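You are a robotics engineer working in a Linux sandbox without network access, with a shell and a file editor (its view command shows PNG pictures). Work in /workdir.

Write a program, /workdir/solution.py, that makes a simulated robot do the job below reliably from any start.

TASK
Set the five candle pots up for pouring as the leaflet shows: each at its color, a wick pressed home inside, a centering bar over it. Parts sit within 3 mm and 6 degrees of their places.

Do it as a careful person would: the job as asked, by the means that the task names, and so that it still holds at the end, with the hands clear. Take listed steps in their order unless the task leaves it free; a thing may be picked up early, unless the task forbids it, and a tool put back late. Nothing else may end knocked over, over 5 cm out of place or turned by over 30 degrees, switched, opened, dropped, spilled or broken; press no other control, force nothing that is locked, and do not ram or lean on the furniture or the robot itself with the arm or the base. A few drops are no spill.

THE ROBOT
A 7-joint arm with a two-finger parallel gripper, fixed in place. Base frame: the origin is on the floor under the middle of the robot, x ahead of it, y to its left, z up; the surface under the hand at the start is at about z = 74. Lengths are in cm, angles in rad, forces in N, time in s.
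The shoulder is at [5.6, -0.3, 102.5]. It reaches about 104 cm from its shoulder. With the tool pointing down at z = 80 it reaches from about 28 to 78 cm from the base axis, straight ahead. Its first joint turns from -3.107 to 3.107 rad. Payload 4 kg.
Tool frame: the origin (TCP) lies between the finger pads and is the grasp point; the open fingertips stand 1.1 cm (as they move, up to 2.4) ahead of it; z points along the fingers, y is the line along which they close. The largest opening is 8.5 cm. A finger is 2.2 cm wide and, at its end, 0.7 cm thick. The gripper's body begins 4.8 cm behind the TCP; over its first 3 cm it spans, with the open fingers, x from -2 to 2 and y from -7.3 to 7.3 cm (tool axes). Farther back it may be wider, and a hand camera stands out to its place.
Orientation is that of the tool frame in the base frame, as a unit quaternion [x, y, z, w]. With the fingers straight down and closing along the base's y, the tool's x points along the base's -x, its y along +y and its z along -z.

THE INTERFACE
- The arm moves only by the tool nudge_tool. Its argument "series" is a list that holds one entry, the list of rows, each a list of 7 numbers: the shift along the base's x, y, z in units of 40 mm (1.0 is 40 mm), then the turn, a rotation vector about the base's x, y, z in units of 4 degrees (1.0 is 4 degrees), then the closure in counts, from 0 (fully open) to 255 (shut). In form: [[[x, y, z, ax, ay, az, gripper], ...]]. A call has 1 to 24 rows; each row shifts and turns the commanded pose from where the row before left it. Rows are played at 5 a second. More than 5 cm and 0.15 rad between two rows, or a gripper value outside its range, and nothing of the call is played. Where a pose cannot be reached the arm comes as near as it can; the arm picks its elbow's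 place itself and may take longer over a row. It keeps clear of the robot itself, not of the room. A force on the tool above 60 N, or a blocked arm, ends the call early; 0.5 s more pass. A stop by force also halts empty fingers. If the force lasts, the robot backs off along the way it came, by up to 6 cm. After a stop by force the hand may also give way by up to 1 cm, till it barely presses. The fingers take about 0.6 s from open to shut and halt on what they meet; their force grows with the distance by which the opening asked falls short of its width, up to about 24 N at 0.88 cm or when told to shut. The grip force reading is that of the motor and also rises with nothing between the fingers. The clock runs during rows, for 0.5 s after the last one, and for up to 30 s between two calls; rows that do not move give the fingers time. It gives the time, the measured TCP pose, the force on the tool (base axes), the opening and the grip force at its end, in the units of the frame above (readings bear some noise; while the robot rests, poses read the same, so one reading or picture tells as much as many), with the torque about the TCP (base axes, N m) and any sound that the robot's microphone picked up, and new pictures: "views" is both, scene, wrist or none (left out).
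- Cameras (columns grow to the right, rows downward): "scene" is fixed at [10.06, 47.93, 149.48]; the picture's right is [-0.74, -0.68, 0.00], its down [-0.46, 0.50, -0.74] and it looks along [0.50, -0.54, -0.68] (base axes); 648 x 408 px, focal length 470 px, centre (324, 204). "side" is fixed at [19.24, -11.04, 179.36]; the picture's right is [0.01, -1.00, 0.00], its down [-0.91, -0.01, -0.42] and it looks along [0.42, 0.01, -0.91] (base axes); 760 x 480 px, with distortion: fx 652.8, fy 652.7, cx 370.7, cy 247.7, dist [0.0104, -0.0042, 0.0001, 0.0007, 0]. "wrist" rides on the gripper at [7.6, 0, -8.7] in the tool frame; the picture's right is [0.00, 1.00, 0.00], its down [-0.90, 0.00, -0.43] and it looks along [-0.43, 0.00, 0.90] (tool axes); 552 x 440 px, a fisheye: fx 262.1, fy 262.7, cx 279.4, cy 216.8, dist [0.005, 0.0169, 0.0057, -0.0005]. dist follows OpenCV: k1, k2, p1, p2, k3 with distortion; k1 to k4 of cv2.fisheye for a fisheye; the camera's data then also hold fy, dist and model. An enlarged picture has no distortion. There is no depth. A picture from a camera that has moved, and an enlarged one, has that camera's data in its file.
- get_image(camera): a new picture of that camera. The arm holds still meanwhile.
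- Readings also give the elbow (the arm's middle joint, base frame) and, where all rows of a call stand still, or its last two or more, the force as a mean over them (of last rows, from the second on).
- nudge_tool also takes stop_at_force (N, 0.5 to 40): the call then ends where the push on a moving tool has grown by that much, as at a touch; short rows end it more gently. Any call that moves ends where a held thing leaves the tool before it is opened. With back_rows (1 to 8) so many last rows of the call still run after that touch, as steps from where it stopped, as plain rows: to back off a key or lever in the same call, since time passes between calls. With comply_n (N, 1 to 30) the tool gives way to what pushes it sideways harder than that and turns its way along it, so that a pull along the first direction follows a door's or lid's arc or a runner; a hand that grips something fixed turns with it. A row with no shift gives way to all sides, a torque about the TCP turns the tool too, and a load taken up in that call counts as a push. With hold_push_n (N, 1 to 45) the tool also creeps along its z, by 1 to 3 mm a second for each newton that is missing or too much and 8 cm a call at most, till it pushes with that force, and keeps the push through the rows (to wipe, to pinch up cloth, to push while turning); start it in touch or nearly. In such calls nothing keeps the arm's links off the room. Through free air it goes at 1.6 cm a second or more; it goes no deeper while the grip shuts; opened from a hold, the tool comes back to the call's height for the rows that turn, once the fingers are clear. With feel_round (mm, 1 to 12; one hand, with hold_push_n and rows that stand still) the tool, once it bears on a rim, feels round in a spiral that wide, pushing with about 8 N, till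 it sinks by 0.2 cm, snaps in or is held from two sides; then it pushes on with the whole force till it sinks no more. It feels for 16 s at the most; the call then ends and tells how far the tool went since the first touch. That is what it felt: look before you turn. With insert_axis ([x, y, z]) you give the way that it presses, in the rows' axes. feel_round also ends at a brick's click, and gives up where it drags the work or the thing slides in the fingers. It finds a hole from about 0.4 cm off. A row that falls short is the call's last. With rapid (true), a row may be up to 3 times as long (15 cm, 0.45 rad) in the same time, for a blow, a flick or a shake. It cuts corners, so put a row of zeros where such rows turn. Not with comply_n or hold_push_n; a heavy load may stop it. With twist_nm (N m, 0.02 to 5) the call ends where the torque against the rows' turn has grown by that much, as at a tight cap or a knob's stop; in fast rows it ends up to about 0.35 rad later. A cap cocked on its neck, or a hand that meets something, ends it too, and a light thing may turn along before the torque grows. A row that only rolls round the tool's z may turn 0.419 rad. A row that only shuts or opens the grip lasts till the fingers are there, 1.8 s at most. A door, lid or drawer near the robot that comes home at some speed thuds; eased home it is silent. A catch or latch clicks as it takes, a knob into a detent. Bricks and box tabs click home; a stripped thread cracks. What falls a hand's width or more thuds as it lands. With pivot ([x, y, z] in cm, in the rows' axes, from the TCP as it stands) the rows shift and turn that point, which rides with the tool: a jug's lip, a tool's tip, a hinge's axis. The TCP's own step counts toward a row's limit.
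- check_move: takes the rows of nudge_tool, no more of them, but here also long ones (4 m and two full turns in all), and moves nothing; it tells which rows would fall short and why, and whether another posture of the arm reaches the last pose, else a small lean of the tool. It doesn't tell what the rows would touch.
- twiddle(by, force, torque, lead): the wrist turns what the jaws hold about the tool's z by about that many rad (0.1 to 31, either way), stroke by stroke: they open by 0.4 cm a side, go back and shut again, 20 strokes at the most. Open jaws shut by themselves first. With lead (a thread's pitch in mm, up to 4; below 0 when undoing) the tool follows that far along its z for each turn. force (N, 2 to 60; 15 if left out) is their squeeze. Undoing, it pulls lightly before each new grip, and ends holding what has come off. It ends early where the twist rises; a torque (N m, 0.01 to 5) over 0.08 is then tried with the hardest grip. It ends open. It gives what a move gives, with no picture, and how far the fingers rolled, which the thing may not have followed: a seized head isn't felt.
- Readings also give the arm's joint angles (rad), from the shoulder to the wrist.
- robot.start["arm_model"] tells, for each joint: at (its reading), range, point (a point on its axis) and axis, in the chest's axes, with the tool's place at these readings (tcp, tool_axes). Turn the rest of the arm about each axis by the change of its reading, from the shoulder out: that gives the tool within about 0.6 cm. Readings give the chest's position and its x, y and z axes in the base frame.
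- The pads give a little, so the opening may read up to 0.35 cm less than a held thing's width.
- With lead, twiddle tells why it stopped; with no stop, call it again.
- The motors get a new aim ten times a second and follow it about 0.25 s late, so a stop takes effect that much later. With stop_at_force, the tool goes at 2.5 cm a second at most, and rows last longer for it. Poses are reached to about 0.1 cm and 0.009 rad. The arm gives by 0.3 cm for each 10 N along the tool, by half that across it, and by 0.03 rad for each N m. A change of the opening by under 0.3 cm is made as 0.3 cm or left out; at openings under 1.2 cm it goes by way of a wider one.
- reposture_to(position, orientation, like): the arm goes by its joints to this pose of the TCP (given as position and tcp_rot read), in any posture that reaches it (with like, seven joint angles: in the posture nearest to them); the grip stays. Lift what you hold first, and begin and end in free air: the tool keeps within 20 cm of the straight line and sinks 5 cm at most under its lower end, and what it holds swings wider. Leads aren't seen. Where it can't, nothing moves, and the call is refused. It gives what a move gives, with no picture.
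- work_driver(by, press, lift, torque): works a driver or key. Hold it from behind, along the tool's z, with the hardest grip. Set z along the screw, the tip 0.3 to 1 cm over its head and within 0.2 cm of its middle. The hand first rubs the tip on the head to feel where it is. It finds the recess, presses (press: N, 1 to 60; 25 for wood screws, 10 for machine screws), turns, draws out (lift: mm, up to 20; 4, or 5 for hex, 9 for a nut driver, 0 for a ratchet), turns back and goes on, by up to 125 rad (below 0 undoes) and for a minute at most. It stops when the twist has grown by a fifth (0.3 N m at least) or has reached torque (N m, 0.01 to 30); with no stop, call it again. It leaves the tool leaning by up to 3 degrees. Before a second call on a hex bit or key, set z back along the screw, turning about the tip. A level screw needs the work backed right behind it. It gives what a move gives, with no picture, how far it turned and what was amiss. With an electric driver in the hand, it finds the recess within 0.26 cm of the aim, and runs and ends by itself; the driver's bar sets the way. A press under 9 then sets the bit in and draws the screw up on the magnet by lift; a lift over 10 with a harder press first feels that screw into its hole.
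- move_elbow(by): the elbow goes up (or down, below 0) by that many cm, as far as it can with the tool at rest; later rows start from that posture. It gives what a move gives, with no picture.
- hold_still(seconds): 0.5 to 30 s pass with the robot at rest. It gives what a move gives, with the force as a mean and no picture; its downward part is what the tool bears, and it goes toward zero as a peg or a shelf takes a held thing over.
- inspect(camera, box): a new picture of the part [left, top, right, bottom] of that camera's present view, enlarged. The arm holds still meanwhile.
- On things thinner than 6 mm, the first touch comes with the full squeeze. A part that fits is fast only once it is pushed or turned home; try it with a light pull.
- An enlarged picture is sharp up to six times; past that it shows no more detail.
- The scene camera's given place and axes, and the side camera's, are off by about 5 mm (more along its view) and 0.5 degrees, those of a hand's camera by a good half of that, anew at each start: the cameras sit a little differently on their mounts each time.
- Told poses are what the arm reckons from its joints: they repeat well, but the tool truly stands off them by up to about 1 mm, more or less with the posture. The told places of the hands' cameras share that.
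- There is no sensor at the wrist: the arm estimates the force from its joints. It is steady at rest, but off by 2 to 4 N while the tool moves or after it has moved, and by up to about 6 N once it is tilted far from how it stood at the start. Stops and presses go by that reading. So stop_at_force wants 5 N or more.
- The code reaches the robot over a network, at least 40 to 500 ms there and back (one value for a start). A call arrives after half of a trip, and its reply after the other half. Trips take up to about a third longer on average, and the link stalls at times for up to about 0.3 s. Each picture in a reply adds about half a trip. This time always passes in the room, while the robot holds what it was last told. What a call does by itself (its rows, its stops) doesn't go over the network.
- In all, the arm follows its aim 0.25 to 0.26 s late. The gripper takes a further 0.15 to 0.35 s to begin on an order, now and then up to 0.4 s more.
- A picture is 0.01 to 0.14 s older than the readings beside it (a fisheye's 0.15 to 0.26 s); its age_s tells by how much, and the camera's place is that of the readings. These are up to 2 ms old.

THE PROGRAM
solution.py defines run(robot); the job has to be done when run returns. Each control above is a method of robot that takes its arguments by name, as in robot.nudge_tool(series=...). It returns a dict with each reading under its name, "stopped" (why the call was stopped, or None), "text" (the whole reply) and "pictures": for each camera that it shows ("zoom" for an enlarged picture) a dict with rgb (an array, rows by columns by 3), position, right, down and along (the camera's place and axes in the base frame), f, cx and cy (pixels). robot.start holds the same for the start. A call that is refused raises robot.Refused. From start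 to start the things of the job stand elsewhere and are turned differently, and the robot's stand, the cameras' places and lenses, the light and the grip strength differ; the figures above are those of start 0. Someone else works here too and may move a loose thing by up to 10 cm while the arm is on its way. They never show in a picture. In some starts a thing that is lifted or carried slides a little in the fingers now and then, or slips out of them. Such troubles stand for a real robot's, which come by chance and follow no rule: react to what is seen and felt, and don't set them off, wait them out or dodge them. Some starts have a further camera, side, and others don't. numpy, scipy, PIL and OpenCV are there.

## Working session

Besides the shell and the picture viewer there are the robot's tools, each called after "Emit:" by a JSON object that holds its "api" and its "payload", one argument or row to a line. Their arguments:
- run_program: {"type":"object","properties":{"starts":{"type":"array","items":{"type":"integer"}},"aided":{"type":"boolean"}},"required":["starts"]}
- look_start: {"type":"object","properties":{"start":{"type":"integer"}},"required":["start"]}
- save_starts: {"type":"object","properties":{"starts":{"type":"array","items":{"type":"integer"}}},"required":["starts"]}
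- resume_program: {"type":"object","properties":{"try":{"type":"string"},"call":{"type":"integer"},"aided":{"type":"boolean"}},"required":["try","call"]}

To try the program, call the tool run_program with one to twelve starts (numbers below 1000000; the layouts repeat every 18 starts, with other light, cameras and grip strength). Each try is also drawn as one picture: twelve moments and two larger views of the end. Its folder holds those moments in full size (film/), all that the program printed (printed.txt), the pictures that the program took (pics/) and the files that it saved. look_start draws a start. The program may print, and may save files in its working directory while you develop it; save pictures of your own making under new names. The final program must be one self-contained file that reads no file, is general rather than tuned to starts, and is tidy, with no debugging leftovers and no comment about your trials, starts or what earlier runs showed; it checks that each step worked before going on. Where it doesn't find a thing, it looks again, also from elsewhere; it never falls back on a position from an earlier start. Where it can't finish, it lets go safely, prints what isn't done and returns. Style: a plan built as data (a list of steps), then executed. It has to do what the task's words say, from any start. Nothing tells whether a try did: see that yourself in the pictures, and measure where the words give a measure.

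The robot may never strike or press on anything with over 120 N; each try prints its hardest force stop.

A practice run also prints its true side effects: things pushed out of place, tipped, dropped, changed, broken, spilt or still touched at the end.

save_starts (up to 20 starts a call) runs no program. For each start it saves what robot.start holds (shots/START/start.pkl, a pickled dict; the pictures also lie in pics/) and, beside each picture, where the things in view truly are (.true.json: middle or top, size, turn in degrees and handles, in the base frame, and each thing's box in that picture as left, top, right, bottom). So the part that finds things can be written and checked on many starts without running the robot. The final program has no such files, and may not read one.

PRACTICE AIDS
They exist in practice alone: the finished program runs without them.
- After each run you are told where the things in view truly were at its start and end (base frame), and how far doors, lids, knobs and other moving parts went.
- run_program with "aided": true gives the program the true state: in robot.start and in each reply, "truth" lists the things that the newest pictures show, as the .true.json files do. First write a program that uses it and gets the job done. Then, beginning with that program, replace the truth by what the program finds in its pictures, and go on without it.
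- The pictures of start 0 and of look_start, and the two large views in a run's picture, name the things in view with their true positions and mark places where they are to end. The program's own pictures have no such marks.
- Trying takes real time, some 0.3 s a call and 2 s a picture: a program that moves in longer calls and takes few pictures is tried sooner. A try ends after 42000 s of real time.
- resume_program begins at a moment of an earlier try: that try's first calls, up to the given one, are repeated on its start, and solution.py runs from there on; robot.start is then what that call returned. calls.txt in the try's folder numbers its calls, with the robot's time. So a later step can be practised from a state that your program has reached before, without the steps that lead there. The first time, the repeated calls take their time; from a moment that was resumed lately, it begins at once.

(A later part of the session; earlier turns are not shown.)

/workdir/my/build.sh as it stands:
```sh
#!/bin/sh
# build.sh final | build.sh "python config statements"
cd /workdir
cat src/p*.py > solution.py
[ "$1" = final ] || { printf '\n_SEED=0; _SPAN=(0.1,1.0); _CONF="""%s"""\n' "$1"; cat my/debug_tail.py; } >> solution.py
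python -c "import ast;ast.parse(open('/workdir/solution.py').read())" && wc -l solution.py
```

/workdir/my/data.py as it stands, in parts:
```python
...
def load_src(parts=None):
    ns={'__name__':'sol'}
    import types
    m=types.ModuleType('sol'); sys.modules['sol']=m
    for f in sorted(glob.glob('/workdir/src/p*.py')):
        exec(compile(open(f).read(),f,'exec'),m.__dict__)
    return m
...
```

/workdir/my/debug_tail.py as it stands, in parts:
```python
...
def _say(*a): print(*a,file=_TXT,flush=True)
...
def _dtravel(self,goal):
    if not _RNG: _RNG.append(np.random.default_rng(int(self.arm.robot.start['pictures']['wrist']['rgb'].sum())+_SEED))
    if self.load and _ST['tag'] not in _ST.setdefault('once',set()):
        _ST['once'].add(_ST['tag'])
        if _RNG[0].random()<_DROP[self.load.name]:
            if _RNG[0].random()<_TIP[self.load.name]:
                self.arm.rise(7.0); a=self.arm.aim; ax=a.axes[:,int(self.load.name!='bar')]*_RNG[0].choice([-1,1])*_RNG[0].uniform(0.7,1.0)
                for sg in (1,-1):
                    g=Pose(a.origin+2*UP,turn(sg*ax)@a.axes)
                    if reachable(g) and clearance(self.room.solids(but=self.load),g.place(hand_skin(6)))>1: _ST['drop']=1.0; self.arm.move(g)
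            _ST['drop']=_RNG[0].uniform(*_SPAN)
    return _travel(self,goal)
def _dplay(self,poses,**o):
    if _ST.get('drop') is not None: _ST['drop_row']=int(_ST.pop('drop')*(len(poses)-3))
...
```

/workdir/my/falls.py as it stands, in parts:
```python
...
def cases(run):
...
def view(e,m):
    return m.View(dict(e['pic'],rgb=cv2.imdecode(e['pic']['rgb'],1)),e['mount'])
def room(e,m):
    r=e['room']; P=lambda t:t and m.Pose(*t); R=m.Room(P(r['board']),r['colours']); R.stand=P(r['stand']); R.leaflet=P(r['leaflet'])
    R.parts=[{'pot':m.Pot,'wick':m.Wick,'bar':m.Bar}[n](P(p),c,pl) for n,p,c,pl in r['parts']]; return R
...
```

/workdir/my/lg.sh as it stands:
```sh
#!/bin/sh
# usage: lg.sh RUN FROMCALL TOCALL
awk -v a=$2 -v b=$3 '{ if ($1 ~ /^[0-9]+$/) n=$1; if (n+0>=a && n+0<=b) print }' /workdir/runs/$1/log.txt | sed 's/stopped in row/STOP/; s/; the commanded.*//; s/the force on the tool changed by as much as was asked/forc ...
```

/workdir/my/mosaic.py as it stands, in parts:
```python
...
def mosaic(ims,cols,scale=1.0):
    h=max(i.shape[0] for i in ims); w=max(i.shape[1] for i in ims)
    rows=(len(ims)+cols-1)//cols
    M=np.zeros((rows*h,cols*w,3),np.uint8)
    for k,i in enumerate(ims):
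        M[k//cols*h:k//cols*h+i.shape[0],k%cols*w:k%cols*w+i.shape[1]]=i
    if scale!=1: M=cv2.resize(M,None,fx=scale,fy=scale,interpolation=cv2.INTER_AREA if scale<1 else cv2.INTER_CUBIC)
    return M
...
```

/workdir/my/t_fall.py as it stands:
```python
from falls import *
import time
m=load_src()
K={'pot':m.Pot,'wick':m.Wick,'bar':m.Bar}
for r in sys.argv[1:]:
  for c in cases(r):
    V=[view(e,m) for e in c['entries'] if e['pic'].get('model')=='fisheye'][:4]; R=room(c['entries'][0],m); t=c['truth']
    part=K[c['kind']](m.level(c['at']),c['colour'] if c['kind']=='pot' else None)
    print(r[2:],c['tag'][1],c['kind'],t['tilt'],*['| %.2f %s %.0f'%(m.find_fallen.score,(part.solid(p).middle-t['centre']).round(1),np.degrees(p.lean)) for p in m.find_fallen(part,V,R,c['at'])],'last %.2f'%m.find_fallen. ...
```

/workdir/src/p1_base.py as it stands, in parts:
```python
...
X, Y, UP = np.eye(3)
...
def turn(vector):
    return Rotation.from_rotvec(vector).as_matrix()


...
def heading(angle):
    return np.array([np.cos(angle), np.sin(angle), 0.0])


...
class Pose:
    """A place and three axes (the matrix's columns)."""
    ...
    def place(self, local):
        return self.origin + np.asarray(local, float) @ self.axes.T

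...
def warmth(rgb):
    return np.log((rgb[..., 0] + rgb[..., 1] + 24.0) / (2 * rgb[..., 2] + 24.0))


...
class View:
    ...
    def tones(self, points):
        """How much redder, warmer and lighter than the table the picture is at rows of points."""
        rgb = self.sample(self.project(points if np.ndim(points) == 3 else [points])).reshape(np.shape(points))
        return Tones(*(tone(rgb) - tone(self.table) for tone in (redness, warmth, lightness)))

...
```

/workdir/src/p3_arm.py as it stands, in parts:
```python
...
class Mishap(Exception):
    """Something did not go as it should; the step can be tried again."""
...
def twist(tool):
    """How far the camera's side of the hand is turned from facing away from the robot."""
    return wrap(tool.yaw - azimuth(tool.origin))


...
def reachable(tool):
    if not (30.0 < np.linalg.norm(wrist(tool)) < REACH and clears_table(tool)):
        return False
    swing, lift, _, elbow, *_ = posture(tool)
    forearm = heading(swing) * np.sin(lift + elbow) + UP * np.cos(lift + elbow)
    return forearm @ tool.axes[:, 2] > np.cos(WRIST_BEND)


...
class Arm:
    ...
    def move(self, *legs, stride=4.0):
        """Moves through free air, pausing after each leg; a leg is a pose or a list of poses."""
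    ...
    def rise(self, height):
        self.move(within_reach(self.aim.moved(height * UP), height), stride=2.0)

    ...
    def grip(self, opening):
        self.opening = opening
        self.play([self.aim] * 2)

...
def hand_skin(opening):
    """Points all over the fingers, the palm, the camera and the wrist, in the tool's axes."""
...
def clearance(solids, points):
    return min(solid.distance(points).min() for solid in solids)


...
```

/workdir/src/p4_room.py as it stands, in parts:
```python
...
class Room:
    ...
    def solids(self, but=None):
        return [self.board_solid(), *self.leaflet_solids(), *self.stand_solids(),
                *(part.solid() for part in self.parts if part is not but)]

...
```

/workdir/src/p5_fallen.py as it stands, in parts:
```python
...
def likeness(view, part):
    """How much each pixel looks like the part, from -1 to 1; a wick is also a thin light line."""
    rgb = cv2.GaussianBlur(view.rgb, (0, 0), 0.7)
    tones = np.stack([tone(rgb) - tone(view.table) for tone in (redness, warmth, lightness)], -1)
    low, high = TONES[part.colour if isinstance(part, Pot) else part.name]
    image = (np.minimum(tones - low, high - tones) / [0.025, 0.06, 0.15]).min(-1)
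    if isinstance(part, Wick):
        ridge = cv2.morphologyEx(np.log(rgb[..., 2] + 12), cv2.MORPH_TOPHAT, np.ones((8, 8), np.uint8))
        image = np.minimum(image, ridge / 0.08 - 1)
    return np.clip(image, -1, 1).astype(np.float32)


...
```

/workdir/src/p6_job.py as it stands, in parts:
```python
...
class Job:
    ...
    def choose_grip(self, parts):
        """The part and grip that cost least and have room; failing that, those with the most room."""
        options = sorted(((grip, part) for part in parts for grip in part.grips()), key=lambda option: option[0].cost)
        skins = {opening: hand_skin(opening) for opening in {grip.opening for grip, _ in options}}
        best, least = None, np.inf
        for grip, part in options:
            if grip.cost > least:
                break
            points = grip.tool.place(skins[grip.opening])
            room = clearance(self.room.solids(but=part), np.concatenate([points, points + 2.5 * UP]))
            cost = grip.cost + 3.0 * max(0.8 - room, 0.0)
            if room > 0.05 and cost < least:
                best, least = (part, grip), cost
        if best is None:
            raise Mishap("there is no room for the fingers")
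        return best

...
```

View /workdir/my/a.png

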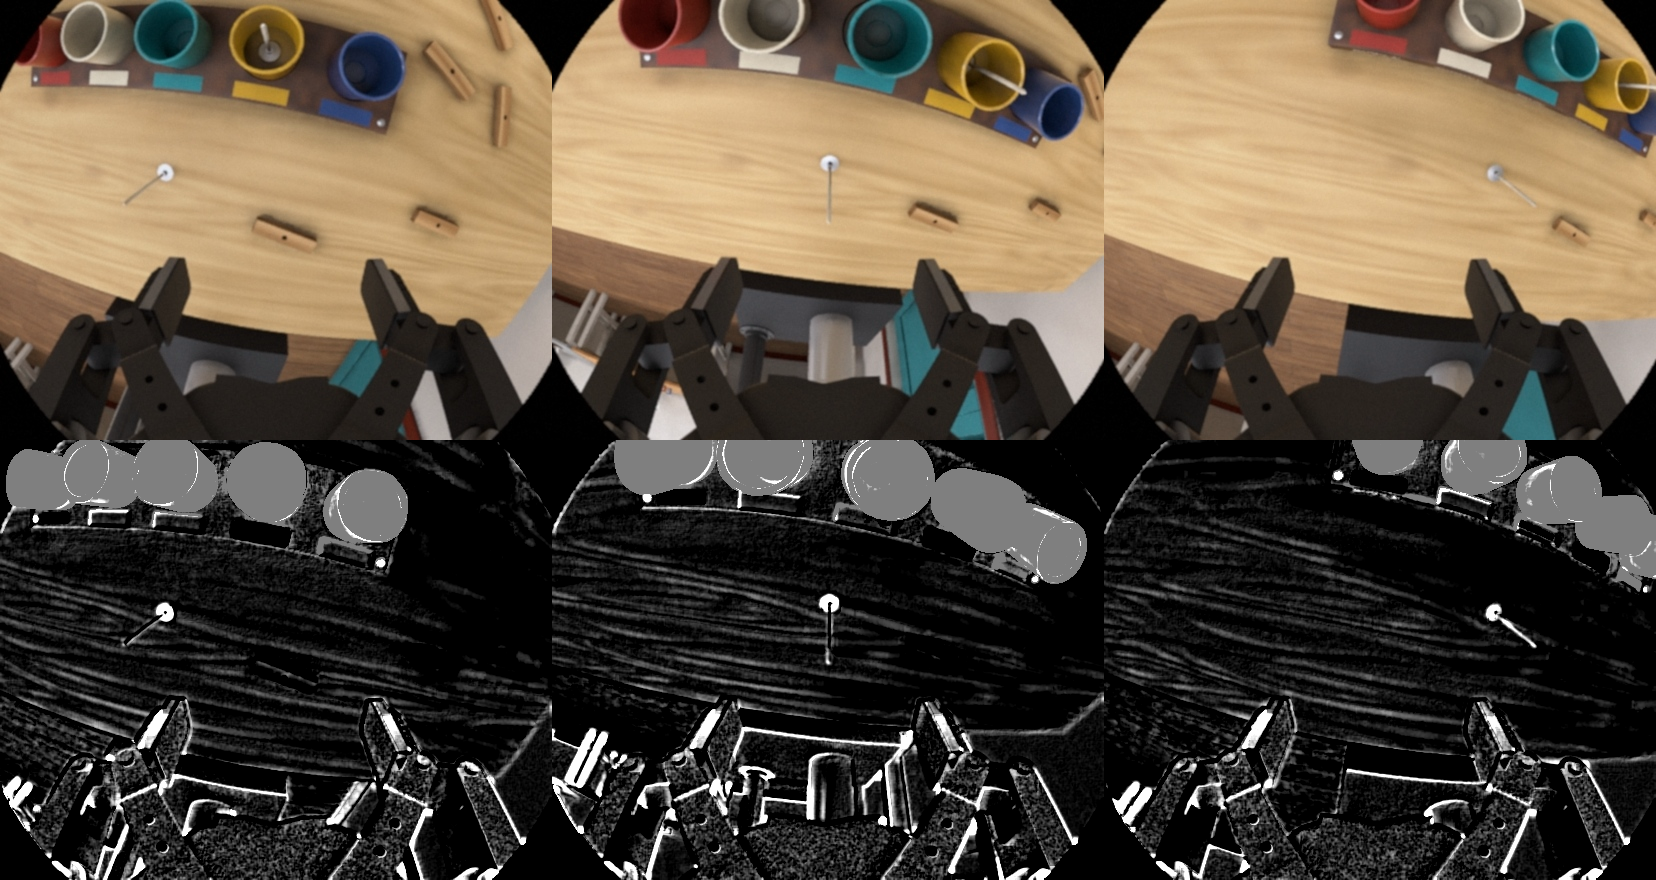

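```bash
cd /workdir/my && cat > t_tmp.py <<'EOF'
from falls import *
m=load_src()
ims=[]
for run,ids in (('019_start1',(64,66,52)),('016_start2',None)):
    L=pickle.load(open(f'/workdir/runs/{run}/log2.pkl','rb'))
    E=[L[i] for i in ids] if ids else [c for c in cases(run) if c['kind']=='wick'][-1]['entries'][:3]
    for e in E[:2]:
        v=view(e,m); rgb=cv2.GaussianBlur(v.rgb,(0,0),0.7)
        a=cv2.morphologyEx(np.log(rgb[...,2]+12),cv2.MORPH_TOPHAT,np.ones((8,8),np.uint8))/0.08-1
        b=cv2.morphologyEx(-m.warmth(rgb),cv2.MORPH_TOPHAT,np.ones((8,8),np.uint8))/0.07-1
        g=lambda x:cv2.cvtColor(((np.clip(x,-1,1)+1)*127).astype(np.uint8),cv2.COLOR_GRAY2BGR)[:300]
        ims+=[v.rgb[:300,:,::-1].astype(np.uint8),g(a),g(b)]
cv2.imwrite('a.png',mosaic(ims,3))
EOF
python t_tmp.py
```

```text
(no output)
```

View /workdir/my/a.png

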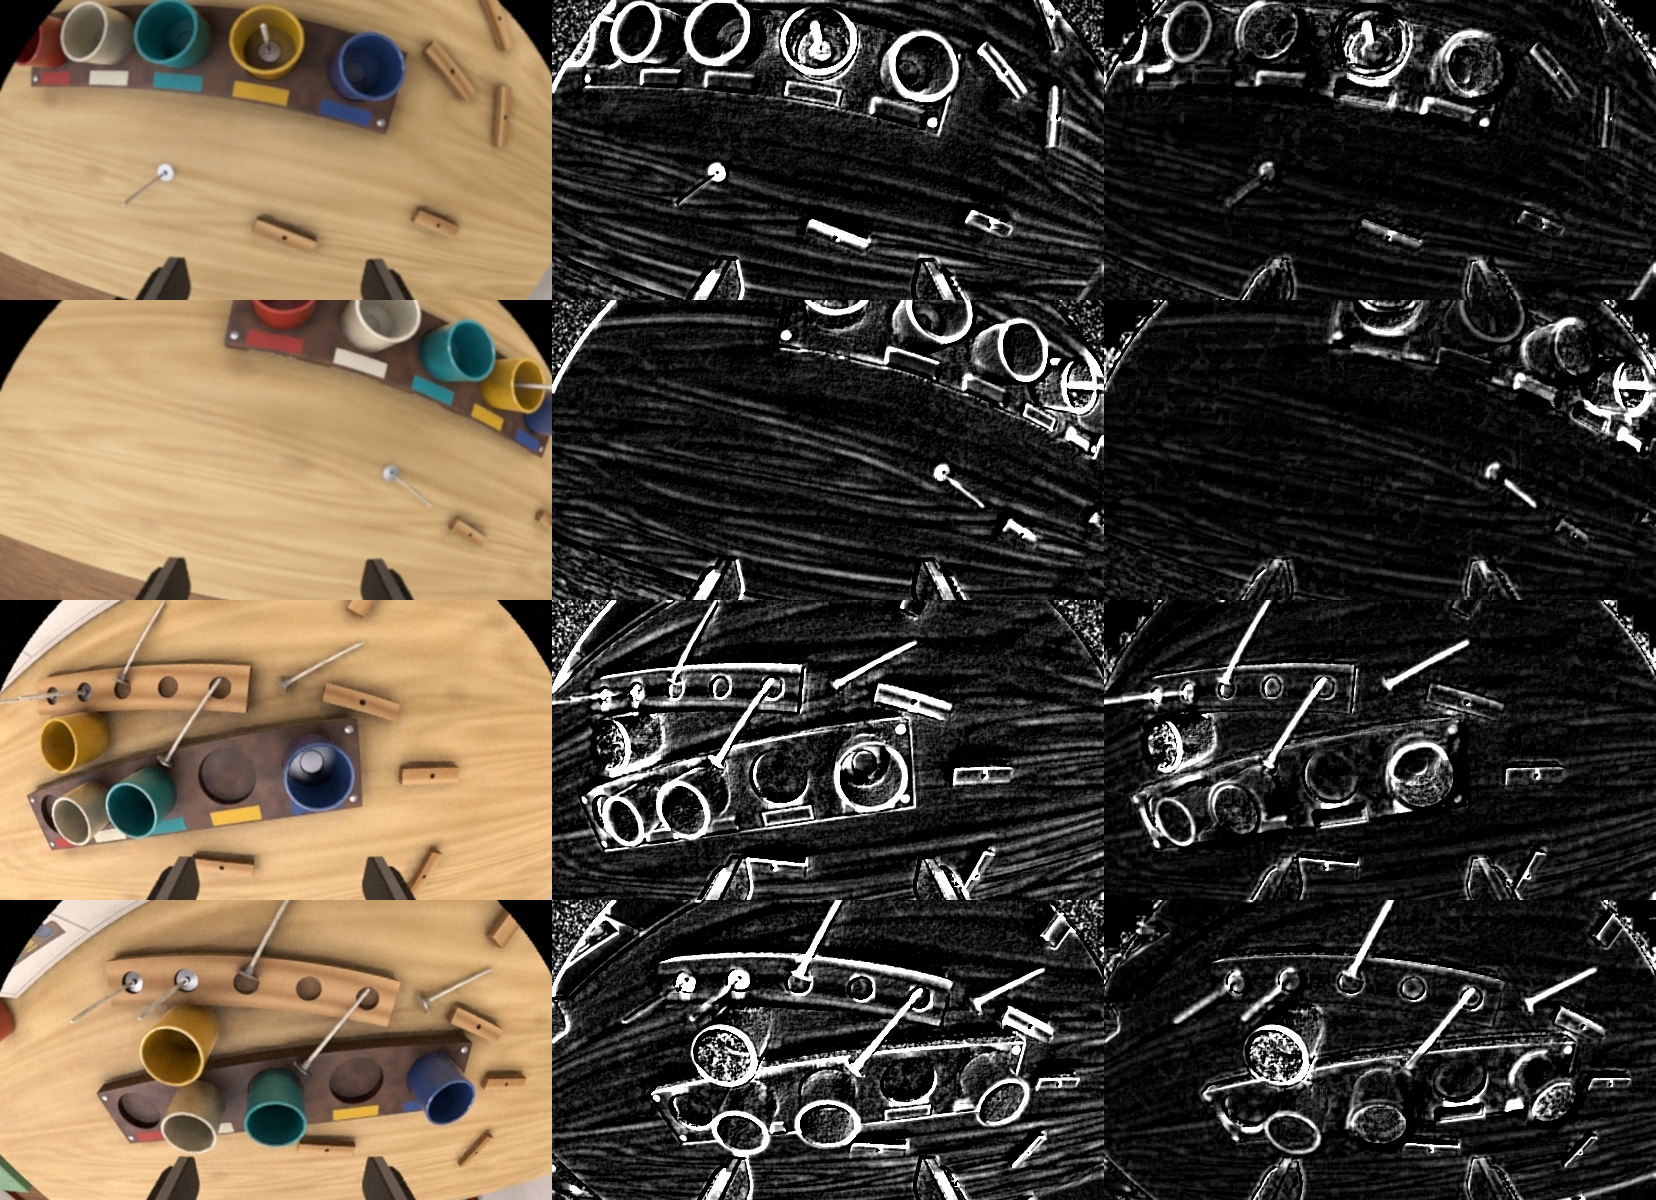

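```bash
cd /workdir/my && sed -i "s/^  for c in cases(r):/  for c in [c for c in cases(r) if c['kind'] in __import__('os').environ.get('K','potwickbar')]:/" t_fall.py && (K=wick python t_fall.py 016_start1 016_start2 016_start5 017_start6 017_start7 017_start9 018_start7 019_start1 019_start2 > a.txt &) ; sleep 3; cd /workdir && python - <<'EOF'
p='src/p5_fallen.py'; s=open(p).read()
a='''        ridge = cv2.morphologyEx(np.log(rgb[..., 2] + 12), cv2.MORPH_TOPHAT, np.ones((8, 8), np.uint8))
        image = np.minimum(image, ridge / 0.08 - 1)
'''
b='''        lit, shaded = (cv2.morphologyEx(np.log(rgb[..., channel] + 12), line, np.ones((8, 8), np.uint8))
                       for channel, line in ((2, cv2.MORPH_TOPHAT), (0, cv2.MORPH_BLACKHAT)))
        image = np.minimum(image, np.maximum(lit, shaded) / 0.08 - 1)
'''
assert a in s; s=s.replace(a,b).replace("a wick is also a thin light line","a wick is also a thin line, lit or shaded"); open(p,'w').write(s)
EOF
cd my; K=wick python t_fall.py 016_start1 016_start2 016_start5 017_start6 017_start7 017_start9 018_start7 019_start1 019_start2 > b.txt; sleep 5; cat a.txt; echo; cat b.txt
```

```text
6_start1 yellow wick 103 | 0.94 [-0.2  0.   0.2] 103 last 0.11
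6_start2 blue wick 95 | 0.97 [-0.   0.1  0. ] 95 | 0.76 [ 6.2 17.   0.5] 101 last 0.16
6_start2 teal wick 99 | 0.95 [-0.   0.   0.1] 99 | 0.57 [ 7.5  5.4 -0.4] 105 | 0.36 [-0.4 -0.4 -1. ] 98 last 0.36
6_start5 blue wick 96 | 0.70 [ 0.1 -0.   0. ] 97 last 0.13
6_start5 red wick 0 | 0.71 [ 0.1 -0.   0.2] 0 | 0.37 [-3.3 -1.7 -4.5] 85 | 0.29 [-4.2 -2.  -6.7] 95 last 0.29
7_start6 cream wick 31 | 0.36 [-1.   0.3  1.8] 31 | 0.52 [ 5.1  7.1 -3.8] 90 last 0.20
7_start7 blue wick 0 | 0.53 [ 3.5 10.9 -4.2] 90 | 0.37 [-0.2 -0.   0.2] 2 | 0.25 [-3.2 -3.7 -3.2] 137 last 0.25
7_start9 red wick 0 | 0.60 [-0.1  0.3 -0.4] 3 last 0.10
8_start7 yellow wick 73 | 0.84 [0.1 0.  0. ] 72 | 0.24 [-3.3 -0.6 -0.3] 80 | 0.20 [-3.5 -2.1 -2.3] 96 last 0.20
8_start7 yellow wick 73 | 0.79 [ 0.2  0.  -0.1] 73 | 0.33 [-7.  12.5  0.5] 134 | 0.26 [ 0.6 -5.3  2.5] 39 last 0.26
8_start7 yellow wick 73 | 0.76 [ 0.2  0.  -0.1] 72 | 0.35 [-7.  12.4  0.4] 132 | 0.23 [-7.3 -0.3  1.1] 139 last 0.23
8_start7 yellow wick 73 | 0.81 [ 0.2  0.  -0.1] 74 | 0.33 [-7.1 12.5  0.4] 132 | 0.27 [-3.5 -1.9 -2.3] 96 last 0.27
8_start7 yellow wick 73 | 0.79 [ 0.2  0.  -0.1] 75 | 0.33 [-7.  12.4  0.4] 132 | 0.27 [-3.5 -1.9 -2.3] 96 last 0.27
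8_start7 yellow wick 73 | 0.77 [ 0.2  0.  -0. ] 73 | 0.32 [-6.8 12.3  0.5] 133 | 0.28 [ 0.5 -5.4  2.2] 39 last 0.28
8_start7 yellow wick 73 | 0.79 [ 0.2  0.  -0. ] 73 | 0.35 [-7.  12.4  0.4] 133 | 0.26 [-7.3 -0.4  1.1] 139 last 0.26
8_start7 yellow wick 73 | 0.80 [ 0.2  0.  -0. ] 73 | 0.33 [-7.  12.5  0.4] 132 | 0.26 [ 0.6 -5.3  2.4] 38 last 0.26
9_start1 blue wick 0 | 0.45 [-0.1 -0.1  0. ] 1 last 0.09
9_start1 teal wick 104 | 0.93 [-0.1  0.1  0.3] 105 last 0.16
9_start1 teal wick 95 | 0.98 [-0.   0.  -0.1] 96 | 0.67 [0.4 0.  1. ] 96 last 0.18
9_start1 teal wick 0 last 0.12
9_start1 cream wick 0 | 0.55 [ 0.1  0.1 -1.2] 2 last 0.03
9_start2 blue wick 0 | 0.58 [-0.1 -0.  -0. ] 0 last 0.13
9_start2 red wick 103 | 0.96 [-0.1  0.2  0.1] 103 | 0.25 [-13.1  15.5  -1.2] 95 | 0.21 [-12.2  15.4   0.4] 87 last 0.21
9_start2 red wick 95 | 0.99 [-0.2  0.1 -0.3] 96 | 0.75 [0.2 0.1 0.8] 96 | 0.22 [0.6 0.6 2.5] 89 last 0.22
9_start2 red wick 0 last 0.10

6_start1 yellow wick 103 | 0.97 [-0.2  0.   0.1] 103 | 0.27 [-0.4  0.2  1.3] 103 last 0.20
6_start2 blue wick 95 | 0.99 [-0.   0.2 -0.1] 95 | 0.80 [ 6.2 17.   0.4] 100 | 0.28 [-6.4 17.2  3.5] 52 last 0.28
6_start2 teal wick 99 | 0.96 [-0.1  0.   0. ] 99 | 0.58 [ 7.5  5.4 -0.6] 104 | 0.46 [-0.3 -0.6 -1.1] 82 last 0.46
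6_start5 blue wick 96 | 0.73 [-0.9 -0.3  0.1] 93 | 0.21 [-12.   -5.3   0.7] 101 | 0.21 [-0.6 -0.4 -1.1] 95 last 0.21
6_start5 red wick 0 | 0.72 [ 0.1 -0.   0.1] 1 | 0.48 [-0.2 -3.9 -5.1] 87 | 0.46 [ -0.7 -11.4  -2.2] 130 last 0.46
7_start6 cream wick 31 | 0.47 [-2.5 -0.2 -2.3] 145 | 0.40 [-0.2 -0.1 -1.1] 131 | 0.38 [-1.1 -1.9 -3. ] 59 last 0.38
7_start7 blue wick 0 | 0.54 [ 3.5 12.1 -4.2] 90 | 0.47 [-2.7 15.3 -2.7] 135 | 0.41 [-0.1 -0.1 -0.2] 175 last 0.41
7_start9 red wick 0 | 0.75 [-0.1  0.2 -0.2] 1 last 0.15
8_start7 yellow wick 73 | 0.87 [ 0.1  0.  -0.1] 71 | 0.35 [-3.3 -0.6 -0.3] 80 | 0.40 [0.5 0.2 1. ] 71 last 0.40
8_start7 yellow wick 73 | 0.80 [ 0.2  0.  -0. ] 73 | 0.45 [ 0.3 -1.8  2.7] 36 | 0.42 [-6.9 12.4  0.5] 134 last 0.42
8_start7 yellow wick 73 | 0.80 [ 0.2  0.  -0.1] 73 | 0.45 [ 0.5 -2.3  3. ] 148 | 0.38 [-7.  12.4  0.4] 132 last 0.38
8_start7 yellow wick 73 | 0.81 [ 0.2  0.  -0.1] 74 | 0.47 [ 0.6 -2.4  3. ] 147 | 0.43 [-0.2 11.7  3.2] 23 last 0.43
8_start7 yellow wick 73 | 0.80 [ 0.2  0.  -0.1] 73 | 0.45 [ 0.  11.7  3.2] 21 | 0.42 [ 0.5 -2.3  3. ] 29 last 0.42
8_start7 yellow wick 73 | 0.82 [ 0.2  0.  -0.1] 70 | 0.50 [-1.3 14.   2.6] 137 | 0.43 [ 0.6 -2.3  3.1] 150 last 0.43
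8_start7 yellow wick 73 | 0.80 [ 0.2  0.  -0. ] 73 | 0.42 [ 0.2 -1.7  2.7] 36 | 0.39 [-0.9 13.6  3.2] 43 last 0.39
8_start7 yellow wick 73 | 0.81 [ 0.2  0.  -0. ] 73 | 0.46 [ 0.6 -2.2  3.1] 149 | 0.39 [-7.  12.5  0.4] 133 last 0.39
9_start1 blue wick 0 | 0.67 [-0.1 -0.  -0.1] 0 | 0.24 [ 1.  -0.2 -1.2] 2 last 0.11
9_start1 teal wick 104 | 0.94 [-0.1  0.1  0.3] 104 | 0.25 [-1.   0.8 -0.6] 103 | 0.23 [-15.5  -2.1  -1.2] 96 last 0.23
9_start1 teal wick 95 | 1.01 [-0.  -0.2 -0.3] 97 | 0.82 [0.3 0.2 0.7] 97 | 0.44 [12.1  6.   5.2] 9 last 0.44
9_start1 teal wick 0 | 0.61 [-0.  -0.1 -0.5] 0 | 0.41 [12.1  5.8  1. ] 7 | 0.30 [ 9.5  9.2 -2.7] 91 last 0.30
9_start1 cream wick 0 | 0.69 [ 0.1 -0.   0.1] 0 last 0.19
9_start2 blue wick 0 | 0.73 [-0.1  0.  -0.1] 1 | 0.26 [-5.1  7.6 -1. ] 133 | 0.24 [-8.3 10.  -5.4] 96 last 0.24
9_start2 red wick 103 | 0.97 [-0.1  0.2  0.1] 103 | 0.26 [-12.5  15.6   0.3] 88 | 0.27 [-13.1  15.8  -1.2] 95 last 0.27
9_start2 red wick 95 | 1.02 [-0.1  0.  -0.3] 96 | 0.85 [0.3 0.1 0.8] 96 | 0.28 [0.7 0.3 1.9] 97 last 0.28
9_start2 red wick 0 | 0.50 [-0.2 -0.1 -0.4] 0 | 0.23 [14.7 -9.3  1.1] 4 | 0.21 [ 12.8 -10.3   0.6] 27 last 0.21
```

```bash
cd /workdir && python - <<'EOF'
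p='src/p5_fallen.py'; s=open(p).read()
a=s[s.index("        lit, shaded = ("):s.index("    return np.clip(image, -1, 1)")]
b='''        patch = np.ones((8, 8), np.uint8)
        lit = cv2.morphologyEx(np.log(rgb[..., 2] + 12), cv2.MORPH_TOPHAT, patch)
        ground = cv2.morphologyEx(tones[..., 2], cv2.MORPH_CLOSE, patch)
        shaded = (ground - tones[..., 2]) * (ground > -0.15) * (tones[..., 1] > -0.4)
        image = np.minimum(image, np.maximum(lit, shaded) / 0.08 - 1)
'''
s=s.replace(a,b).replace("a thin line, lit or shaded","a thin line, lit or else dark on the table"); open(p,'w').write(s)
EOF
cd my; K=wick python t_fall.py 016_start1 016_start2 016_start5 017_start6 017_start7 017_start9 > a.txt & cd /workdir/my; K=wick python t_fall.py 019_start1 019_start2 > b.txt; wait; cat a.txt b.txt
```

```text
6_start1 yellow wick 103 | 0.95 [-0.1 -0.   0.2] 106 last 0.14
6_start2 blue wick 95 | 0.99 [-0.   0.1 -0.1] 95 | 0.80 [ 6.2 17.   0.5] 102 | 0.22 [ 5.7 18.1 -0.2] 100 last 0.22
6_start2 teal wick 99 | 0.96 [-0.   0.   0.1] 99 | 0.58 [ 7.5  5.4 -0.5] 104 | 0.38 [-0.4 -0.5 -1.1] 100 last 0.38
6_start5 blue wick 96 | 0.71 [ 0. -0.  0.] 99 last 0.20
6_start5 red wick 0 | 0.72 [ 0.1 -0.   0.2] 0 | 0.39 [-3.2 -1.5 -4.4] 84 | 0.29 [-4.6 -2.3 -6.7] 95 last 0.29
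7_start6 cream wick 31 | 0.42 [-2.6 -0.  -2.2] 146 | 0.53 [ 5.1  7.  -3.8] 90 | 0.33 [-0.2 -0.8 -1.2] 134 last 0.33
7_start7 blue wick 0 | 0.53 [ 3.5 11.6 -4.2] 90 | 0.39 [-0.2 -0.1  0.2] 1 | 0.27 [-3.2 -3.6 -3.1] 137 last 0.27
7_start9 red wick 0 | 0.66 [-0.1  0.3 -0.1] 0 last 0.11
9_start1 blue wick 0 | 0.62 [-0.1 -0.   0.1] 0 last 0.19
9_start1 teal wick 104 | 0.94 [-0.1  0.1  0.3] 106 | 0.23 [-0.9  0.9 -0.5] 104 last 0.13
9_start1 teal wick 95 | 0.99 [-0.1 -0.  -0.2] 95 | 0.74 [0.4 0.1 0.9] 95 | 0.26 [12.   6.2  5.3] 168 last 0.26
9_start1 teal wick 0 | 0.46 [-0.  -0.1 -0.1] 0 | 0.23 [11.9  6.   0.8] 17 last 0.18
9_start1 cream wick 0 | 0.62 [ 0.1  0.1 -1.2] 3 last 0.13
9_start2 blue wick 0 | 0.70 [-0.1  0.  -0.1] 2 last 0.12
9_start2 red wick 103 | 0.97 [-0.1  0.1  0.1] 103 | 0.25 [-13.1  15.5  -1.2] 95 | 0.21 [-12.2  15.4   0.4] 87 last 0.21
9_start2 red wick 95 | 1.00 [-0.2 -0.  -0.3] 99 | 0.81 [0.3 0.1 0.8] 99 | 0.24 [0.7 0.3 1.9] 100 last 0.24
9_start2 red wick 0 | 0.47 [-0.2 -0.1 -0.4] 0 last 0.15
```

```bash
cd /workdir && python - <<'EOF'
p='src/p5_fallen.py'; s=open(p).read()
a=s[s.index("        ground = cv2"):s.index("        image = np.minimum(image, np.maximum(lit")]
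b='''        ground = cv2.morphologyEx(tones, cv2.MORPH_CLOSE, patch)
        shaded = (ground - tones)[..., 2] * (np.abs(ground) < [0.1, 0.1, 0.2]).all(-1)
'''
s=s.replace(a,b); open(p,'w').write(s)
EOF
cd my; K=wick python t_fall.py 016_start1 016_start2 016_start5 017_start6 017_start7 017_start9 > a.txt & cd /workdir/my; K=wick python t_fall.py 019_start1 019_start2 > b.txt; wait; cat a.txt b.txt
```

```text
6_start1 yellow wick 103 | 0.95 [-0.1 -0.   0.2] 106 last 0.15
6_start2 blue wick 95 | 0.99 [-0.   0.2 -0.1] 95 | 0.80 [ 6.2 17.   0.5] 102 last 0.17
6_start2 teal wick 99 | 0.96 [-0.1  0.   0. ] 99 | 0.58 [ 7.5  5.3 -0.5] 105 | 0.38 [-0.3 -0.6 -1. ] 82 last 0.38
6_start5 blue wick 96 | 0.71 [0. 0. 0.] 99 | 0.21 [-0.8 -0.5 -1. ] 100 last 0.13
6_start5 red wick 0 | 0.71 [ 0.1 -0.   0.1] 1 | 0.38 [-3.4 -1.6 -4.6] 87 | 0.28 [-2.3  2.5 -6.5] 94 last 0.28
7_start6 cream wick 31 | 0.36 [-1.   0.3  1.8] 31 | 0.52 [ 5.1  7.1 -3.8] 90 | 0.20 [-2.8 -3.1 -4.3] 114 last 0.20
7_start7 blue wick 0 | 0.53 [ 3.5 11.3 -4.2] 90 | 0.38 [-0.2 -0.   0.2] 2 | 0.25 [-3.2 -3.7 -3.2] 137 last 0.25
7_start9 red wick 0 | 0.61 [-0.1  0.3 -0.5] 3 last 0.10
9_start1 blue wick 0 | 0.55 [-0.1 -0.1 -0. ] 1 last 0.14
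9_start1 teal wick 104 | 0.94 [-0.1  0.1  0.3] 106 | 0.24 [-0.9  0.9 -0.5] 104 last 0.13
9_start1 teal wick 95 | 0.99 [-0.1 -0.  -0.2] 95 | 0.75 [ 0.4 -0.   0.9] 95 last 0.18
9_start1 teal wick 0 | 0.38 [-0.  -0.2 -0.4] 2 last 0.12
9_start1 cream wick 0 | 0.58 [ 0.1  0.1 -1.2] 3 last 0.09
9_start2 blue wick 0 | 0.64 [-0.1 -0.  -0.1] 1 last 0.11
9_start2 red wick 103 | 0.97 [-0.1  0.1  0.1] 103 | 0.25 [-13.1  15.5  -1.2] 95 | 0.21 [-12.2  15.4   0.4] 87 last 0.21
9_start2 red wick 95 | 1.01 [-0.1 -0.  -0.2] 98 | 0.80 [0.3 0.2 0.9] 98 | 0.23 [0.6 0.8 2.6] 90 last 0.23
9_start2 red wick 0 | 0.39 [-0.2 -0.1 -0.3] 0 last 0.09
```

```bash
cd /workdir && sh my/lg.sh 019_start2 22 36; echo; sh my/lg.sh 019_start2 436 482;  echo; sh my/lg.sh 019_start2 612 660
```

```text
22 nudge 24  t44 [56.35, -11.2, 94.05] F [-0.2, 0.5, 2.6] w 8.51  
23 nudge 7  t46 [56.31, -11.97, 94.09] F [0.6, -0.7, 3.2] w 8.51  
24 inspect pic 10
25 nudge 22  t51 [56.37, -7.99, 90.09] F [-1.1, -1.6, 3.2] w 8.51  
26 inspect pic 11
   calib [59.56 -8.   76.05] 0.0025 [-0.13  0.06 -0.6 ] [ 0.36  0.01 -0.08] 0.015
== seat_pot blue
      pot [45.98 25.31 80.2 ] cost 0.00 twist 0.00 lean 0.00 open 7.2
27 nudge 16  t66 [45.92, 25.37, 87.02] F [-0.2, -1.2, 1.5] w 8.51  
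28 get_image pic 12
   fit [45.92 25.32 80.2 ] d [0.16 0.07 0.  ] rot [0. 0. 0.] borne 0.68 err [-0.08  0.02  0.  ] 0 -17.0
      pot [45.92 25.32 80.2 ] cost 0.00 twist 0.00 lean 0.00 open 7.2
29 nudge 2  t68 [45.94, 25.37, 87.04] F [-0.2, -1.2, 1.6] w 7.25  
30 nudge 17 saf8 t72 [45.93, 25.4, 79.03] F [0.2, -0.3, 3.2] w 7.2  
31 nudge 2  t74 [45.94, 25.4, 79.03] F [0.0, -0.1, 2.9] w 5.57  
32 nudge 7  t76 [45.93, 25.42, 86.04] F [-0.8, 0.5, 0.1] w 5.57  
   DEBUG DROP
33 nudge 7  t80 [45.6, 21.94, 81.89] F [-1.0, 0.0, 1.6] w 0.55  debug drop: the held thing left the tool
!! MISHAP in seat_pot debug drop: the held thing left the tool
  - recover
34 nudge 3  t82 [45.6, 21.94, 81.89] F [-1.0, 0.1, 1.7] w 0.55  
35 nudge 2  t83 [45.61, 21.94, 81.89] F [-0.8, -0.2, 1.7] w 1.29  
36 nudge 6  t85 [45.65, 21.89, 88.11] F [0.0, -0.3, 0.9] w 1.29  
  - tidy
  - locate

436 nudge 21  t954 [42.66, -38.63, 84.77] F [0.4, 0.6, 3.2] w 8.49  
437 get_image pic 145
   fit [ 42.54 -38.68  75.4 ] d [ 0. -0.  0.] rot [0.   0.   0.01] borne 0.70 err [0.04 0.02 0.  ] 0 -23.0
      bar [ 42.54 -38.68  75.4 ] cost 0.04 twist 0.41 lean 0.00 open 3.6
438 nudge 2  t956 [42.52, -38.67, 84.8] F [0.1, 0.7, 3.8] w 3.63  
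439 nudge 17 saf8 t960 [42.56, -38.65, 76.78] F [-0.4, -1.0, 3.7] w 3.63  
440 nudge 2  t962 [42.57, -38.66, 76.82] F [-0.4, -1.1, 4.0] w 1.79  
   DEBUG DROP
441 nudge 8  t966 [40.97, -34.7, 78.88] F [-0.7, -1.4, 2.9] w 0.0  debug drop: the held thing left the tool
!! MISHAP in lay_bar debug drop: the held thing left the tool
  - recover
442 nudge 3  t967 [40.97, -34.7, 78.88] F [-0.7, -1.4, 2.8] w 0.0  
443 nudge 2  t969 [40.97, -34.7, 78.88] F [-0.8, -1.4, 2.9] w 0.81  
444 nudge 8  t971 [40.99, -34.71, 88.0] F [0.1, -0.8, 1.7] w 0.81  
  - tidy
  - locate
445 nudge 9  t974 [31.82, -43.99, 93.0] F [0.7, -0.7, 2.8] w 8.49  
446 get_image pic 146
447 nudge 10  t977 [44.73, -38.39, 93.01] F [-0.4, 0.3, 1.8] w 8.49  
448 get_image pic 147
449 nudge 10  t980 [50.21, -25.45, 93.05] F [-0.9, -0.4, 1.8] w 8.49  
450 get_image pic 148
451 nudge 15  t988 [30.58, -48.46, 92.02] F [0.6, -0.2, 2.0] w 8.49  
452 inspect pic 149
453 nudge 9  t991 [43.86, -43.88, 92.0] F [0.8, 1.1, 1.3] w 8.49  
454 inspect pic 150
455 nudge 9  t994 [50.24, -31.45, 92.06] F [0.3, -0.5, 1.3] w 8.49  
456 inspect pic 151
      located bar [ 40.4  -39.96  74.89] lean 89 score 1.01 borne 0.66 err [-0.   -0.06 -0.01] 90 -20.0
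      bar [ 40.16 -40.62  74.9 ] cost 1.82 twist -1.04 lean 0.70 open 8.53
457 nudge 24  t1003 [40.13, -40.81, 83.79] F [-2.1, -0.5, 0.6] w 8.49  
458 nudge 2  t1004 [40.15, -40.8, 81.91] F [-1.5, -0.2, 1.9] w 8.49  
459 nudge 2  t1006 [40.16, -40.8, 81.94] F [-1.5, -0.2, 2.0] w 8.49  
460 nudge 13 saf8 t1009 [40.13, -40.76, 75.94] F [-1.3, 0.3, 2.6] w 8.49  
461 nudge 2  t1011 [40.13, -40.79, 75.99] F [-1.6, 0.4, 4.6] w 7.59  
  - set_aside
462 nudge 24  t1016 [42.85, -39.05, 78.24] F [0.2, -4.1, 3.1] w 7.59  
463 nudge 11  t1019 [43.58, -38.63, 77.64] F [0.8, -2.6, 2.8] w 7.59  
464 nudge 24 saf5 t1023 [43.6, -38.7, 75.8] F [-0.8, -3.0, 4.5] w 7.59  STOP 15: force
      above 0.20
465 nudge 2  t1024 [43.62, -38.7, 75.8] F [-0.5, -3.0, 4.1] w 8.51  
466 nudge 7  t1027 [43.59, -38.64, 83.87] F [-1.1, -2.6, 2.2] w 8.51  
  - tidy
  - locate
467 nudge 14  t1030 [34.98, -48.55, 92.97] F [0.6, -0.1, 0.2] w 8.51  
468 get_image pic 152
469 nudge 9  t1033 [46.74, -41.91, 93.0] F [-1.7, 0.6, 1.6] w 8.51  
470 get_image pic 153
471 nudge 9  t1036 [53.65, -30.41, 93.0] F [-0.5, -2.0, 0.9] w 8.51  
472 get_image pic 154
473 nudge 13  t1044 [35.11, -48.72, 92.01] F [0.0, -0.1, 1.8] w 8.51  
474 inspect pic 155
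475 nudge 9  t1047 [48.04, -43.42, 91.98] F [-1.1, 0.4, 1.8] w 8.51  
476 inspect pic 156
477 nudge 9  t1050 [53.74, -30.6, 92.03] F [0.0, 0.0, 2.3] w 8.51  
478 inspect pic 157
      located bar [ 44.23 -39.44  74.63] lean 0 score 0.88 borne 0.90 err [ 0.03 -0.04 -0.07] 0 44.0
== lay_bar cream
      bar [ 56.63 -38.09  75.4 ] cost 0.10 twist -0.99 lean 0.00 open 3.6
479 nudge 14  t1056 [56.53, -38.16, 84.98] F [0.5, -1.1, 3.1] w 8.51  
480 get_image pic 158
   fit [ 56.68 -38.13  75.4 ] d [-0. -0.  0.] rot [0.   0.   0.01] borne 0.80 err [ 0.08 -0.03  0.  ] 0 86.0
      bar [ 56.68 -38.13  75.4 ] cost 0.10 twist -0.99 lean 0.00 open 3.6
481 nudge 2  t1059 [56.62, -38.22, 84.98] F [0.3, -0.5, 2.7] w 3.63  
482 nudge 17 saf8 t1063 [56.6, -38.18, 76.83] F [0.8, -0.8, 3.6] w 3.63  

612 get_image pic 194
   fit [ 64.86 -30.37  75.4 ] d [0. 0. 0.] rot [ 0.  0. -0.] borne 0.77 err [-0.04  0.03  0.  ] 0 70.0
      bar [ 64.86 -30.37  75.4 ] cost 0.76 twist 0.14 lean 0.00 open 8.53
613 nudge 2  t1377 [64.87, -30.38, 84.96] F [0.7, 0.3, 1.3] w 8.51  
614 nudge 19 saf8 t1382 [64.85, -30.38, 75.78] F [-0.3, 0.6, 2.6] w 8.51  
615 nudge 2  t1384 [64.84, -30.38, 75.85] F [-0.5, 0.3, 2.2] w 7.59  
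  - set_aside
616 nudge 18  t1388 [48.03, -35.47, 77.88] F [-0.1, 0.6, 1.9] w 7.59  
617 nudge 24 saf5 t1392 [48.07, -35.46, 75.84] F [0.0, 0.7, 2.3] w 7.59  STOP 16: force
      above -0.01
618 nudge 2  t1393 [48.08, -35.46, 75.84] F [0.1, 0.8, 2.0] w 8.51  
619 nudge 7  t1395 [48.0, -35.44, 83.86] F [-0.8, -0.3, 3.0] w 8.51  
      bar [ 48.07 -35.43  75.4 ] cost 0.16 twist 1.57 lean 0.00 open 3.6
620 nudge 24  t1401 [48.02, -35.46, 84.96] F [-0.5, -0.1, 2.5] w 8.51  
621 get_image pic 195
   fit [ 48.02 -35.58  75.4 ] d [ 0. -0.  0.] rot [0. 0. 0.] borne 0.79 err [0.02 0.02 0.  ] 0 50.0
      bar [ 48.02 -35.58  75.4 ] cost 0.16 twist -1.57 lean 0.00 open 3.6
      bar [ 48.02 -35.58  75.4 ] cost 0.16 twist -1.57 lean 0.00 open 3.6
622 nudge 24  t1408 [48.05, -35.56, 88.55] F [0.3, -0.7, 1.2] w 8.51  
623 nudge 18  t1412 [48.01, -35.6, 85.0] F [-0.4, -0.2, 2.1] w 8.51  
624 get_image pic 196
   fit [ 48.07 -35.58  75.4 ] d [0. 0. 0.] rot [0. 0. 0.] borne 0.82 err [0.07 0.02 0.  ] 0 50.0
      bar [ 48.07 -35.58  75.4 ] cost 0.16 twist -1.57 lean 0.00 open 3.6
625 nudge 2  t1415 [48.03, -35.63, 85.05] F [-0.1, -0.3, 2.3] w 3.63  
626 nudge 17 saf8 t1419 [48.1, -35.6, 76.83] F [-0.5, 0.8, 2.1] w 3.63  
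627 nudge 2  t1420 [48.11, -35.6, 76.82] F [-0.4, 0.7, 2.1] w 1.79  
628 nudge 24  t1426 [56.97, -16.47, 89.63] F [-1.2, -0.5, 1.1] w 1.79  
629 nudge 7  t1428 [59.53, -16.49, 89.58] F [-1.0, -1.0, 2.7] w 1.79  
630 inspect pic 197
   fit [ 59.29 -16.56  88.1 ] d [-0.25  0.07  0.06] rot [-0.    0.64 -0.18] borne 0.96 err [-0.1   0.04 -0.1 ] 0 -180.0
631 nudge 3  t1430 [59.75, -16.47, 88.31] F [-0.8, 1.2, 2.9] w 1.79  
632 nudge 2  t1431 [59.89, -16.37, 88.3] F [-1.1, 1.0, 3.0] w 1.79  
633 nudge 2  t1432 [59.84, -16.32, 88.32] F [-0.5, 1.2, 2.7] w 1.79  
634 nudge 20 saf6 t1437 [59.85, -16.37, 83.55] F [-0.1, -0.9, 6.3] w 1.79  
      above -0.03
635 nudge 2  t1438 [59.83, -16.34, 83.27] F [0.4, -0.1, 3.2] w 2.92  
636 nudge 7  t1440 [59.82, -16.33, 90.35] F [-1.4, 0.8, 1.6] w 2.92  
637 inspect pic 198
   fit [ 59.64 -16.41  82.07] d [0.03 0.03 0.  ] rot [-0.    0.    0.03] borne 0.95 err [-0.06 -0.01 -0.03] 0 180.0
== check blue
638 nudge 7  t1443 [59.47, -24.82, 91.2] F [-1.2, 0.5, 1.9] w 8.51  
639 inspect pic 199
   fit [ 59.56 -24.82  82.04] d [0.   0.01 0.  ] rot [ 0.   -0.   -0.01] borne 0.97 err [-0.03  0.08 -0.06] 0 180.0
== check yellow
640 nudge 7  t1446 [59.59, -16.48, 91.23] F [0.4, -1.3, 1.5] w 8.51  
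641 inspect pic 200
   fit [ 59.65 -16.42  82.07] d [ 0.01 -0.01  0.  ] rot [ 0.    0.   -0.09] borne 0.94 err [-0.05 -0.02 -0.03] 0 180.0
== check teal
642 nudge 7  t1448 [59.49, -7.94, 91.2] F [0.5, 0.4, 2.0] w 8.51  
643 inspect pic 201
   fit [59.45 -7.89 82.05] d [ 0.01 -0.    0.  ] rot [0. 0. 0.] borne 0.95 err [-0.04  0.01 -0.05] 0 0.0
== check cream
644 nudge 7  t1451 [59.64, 0.37, 91.2] F [-0.3, -0.6, 2.4] w 8.51  
645 inspect pic 202
   fit [59.67  0.38 82.08] d [0.01 0.03 0.  ] rot [-0.    0.   -0.01] borne 0.91 err [-0.12  0.07 -0.02] 0 0.0
== check red
646 nudge 7  t1453 [59.52, 8.85, 91.22] F [-0.2, -0.5, 3.0] w 8.51  
647 inspect pic 203
   fit [59.56  8.82 82.06] d [-0.02  0.    0.  ] rot [ 0.   -0.    0.05] borne 0.97 err [-0.14  0.02 -0.04] 0 180.0
648 nudge 9  t1456 [53.91, -0.06, 105.11] F [0.3, 0.4, 3.0] w 8.51  
cpu 161
```

```bash
cd /workdir && python - <<'EOF'
p='my/debug_tail.py'; s=open(p).read()
a=s[s.index("                self.arm.rise(7.0); a="):s.index("            _ST['drop']=_RNG[0].uniform(*_SPAN)")]
b='''                self.arm.rise(7.0); a=self.arm.aim
                for _ in range(30):
                    ax=a.axes[:,0]*_RNG[0].choice([-1,1]) if self.load.name=='bar' else heading(_RNG[0].uniform(0,6.3))
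                    g=Pose(a.origin+2*UP,turn(ax*_RNG[0].uniform(0.9,1.25))@a.axes)
                    if reachable(g) and clearance(self.room.solids(but=self.load),g.place(hand_skin(6)))>1:
                        self.arm.move(g); self.arm.grip(min(self.arm.width+2,8.5)); self.arm.grip(0.0); self.arm.move(a); _say('   DEBUG TIP DROP'); raise Mishap('debug tip drop')
'''
s=s.replace(a,b); open(p,'w').write(s)
p='src/p6_job.py'; s=open(p).read()
a='''            cost = grip.cost + 3.0 * max(0.8 - room, 0.0)
'''
b='''            cost = grip.cost + 3.0 * max(0.8 - room, 0.0) + 0.03 * abs(twist(grip.tool) - twist(self.arm.aim))
'''
assert a in s; s=s.replace(a,b); open(p,'w').write(s)
EOF
sh my/build.sh '_DROP.update(pot=.5,wick=.3,bar=.2); _TIP.update(pot=1.0,bar=.7,wick=.5); _SEED=3; _SPAN=(0.3,0.9)'
```

```text
1758 solution.py
```

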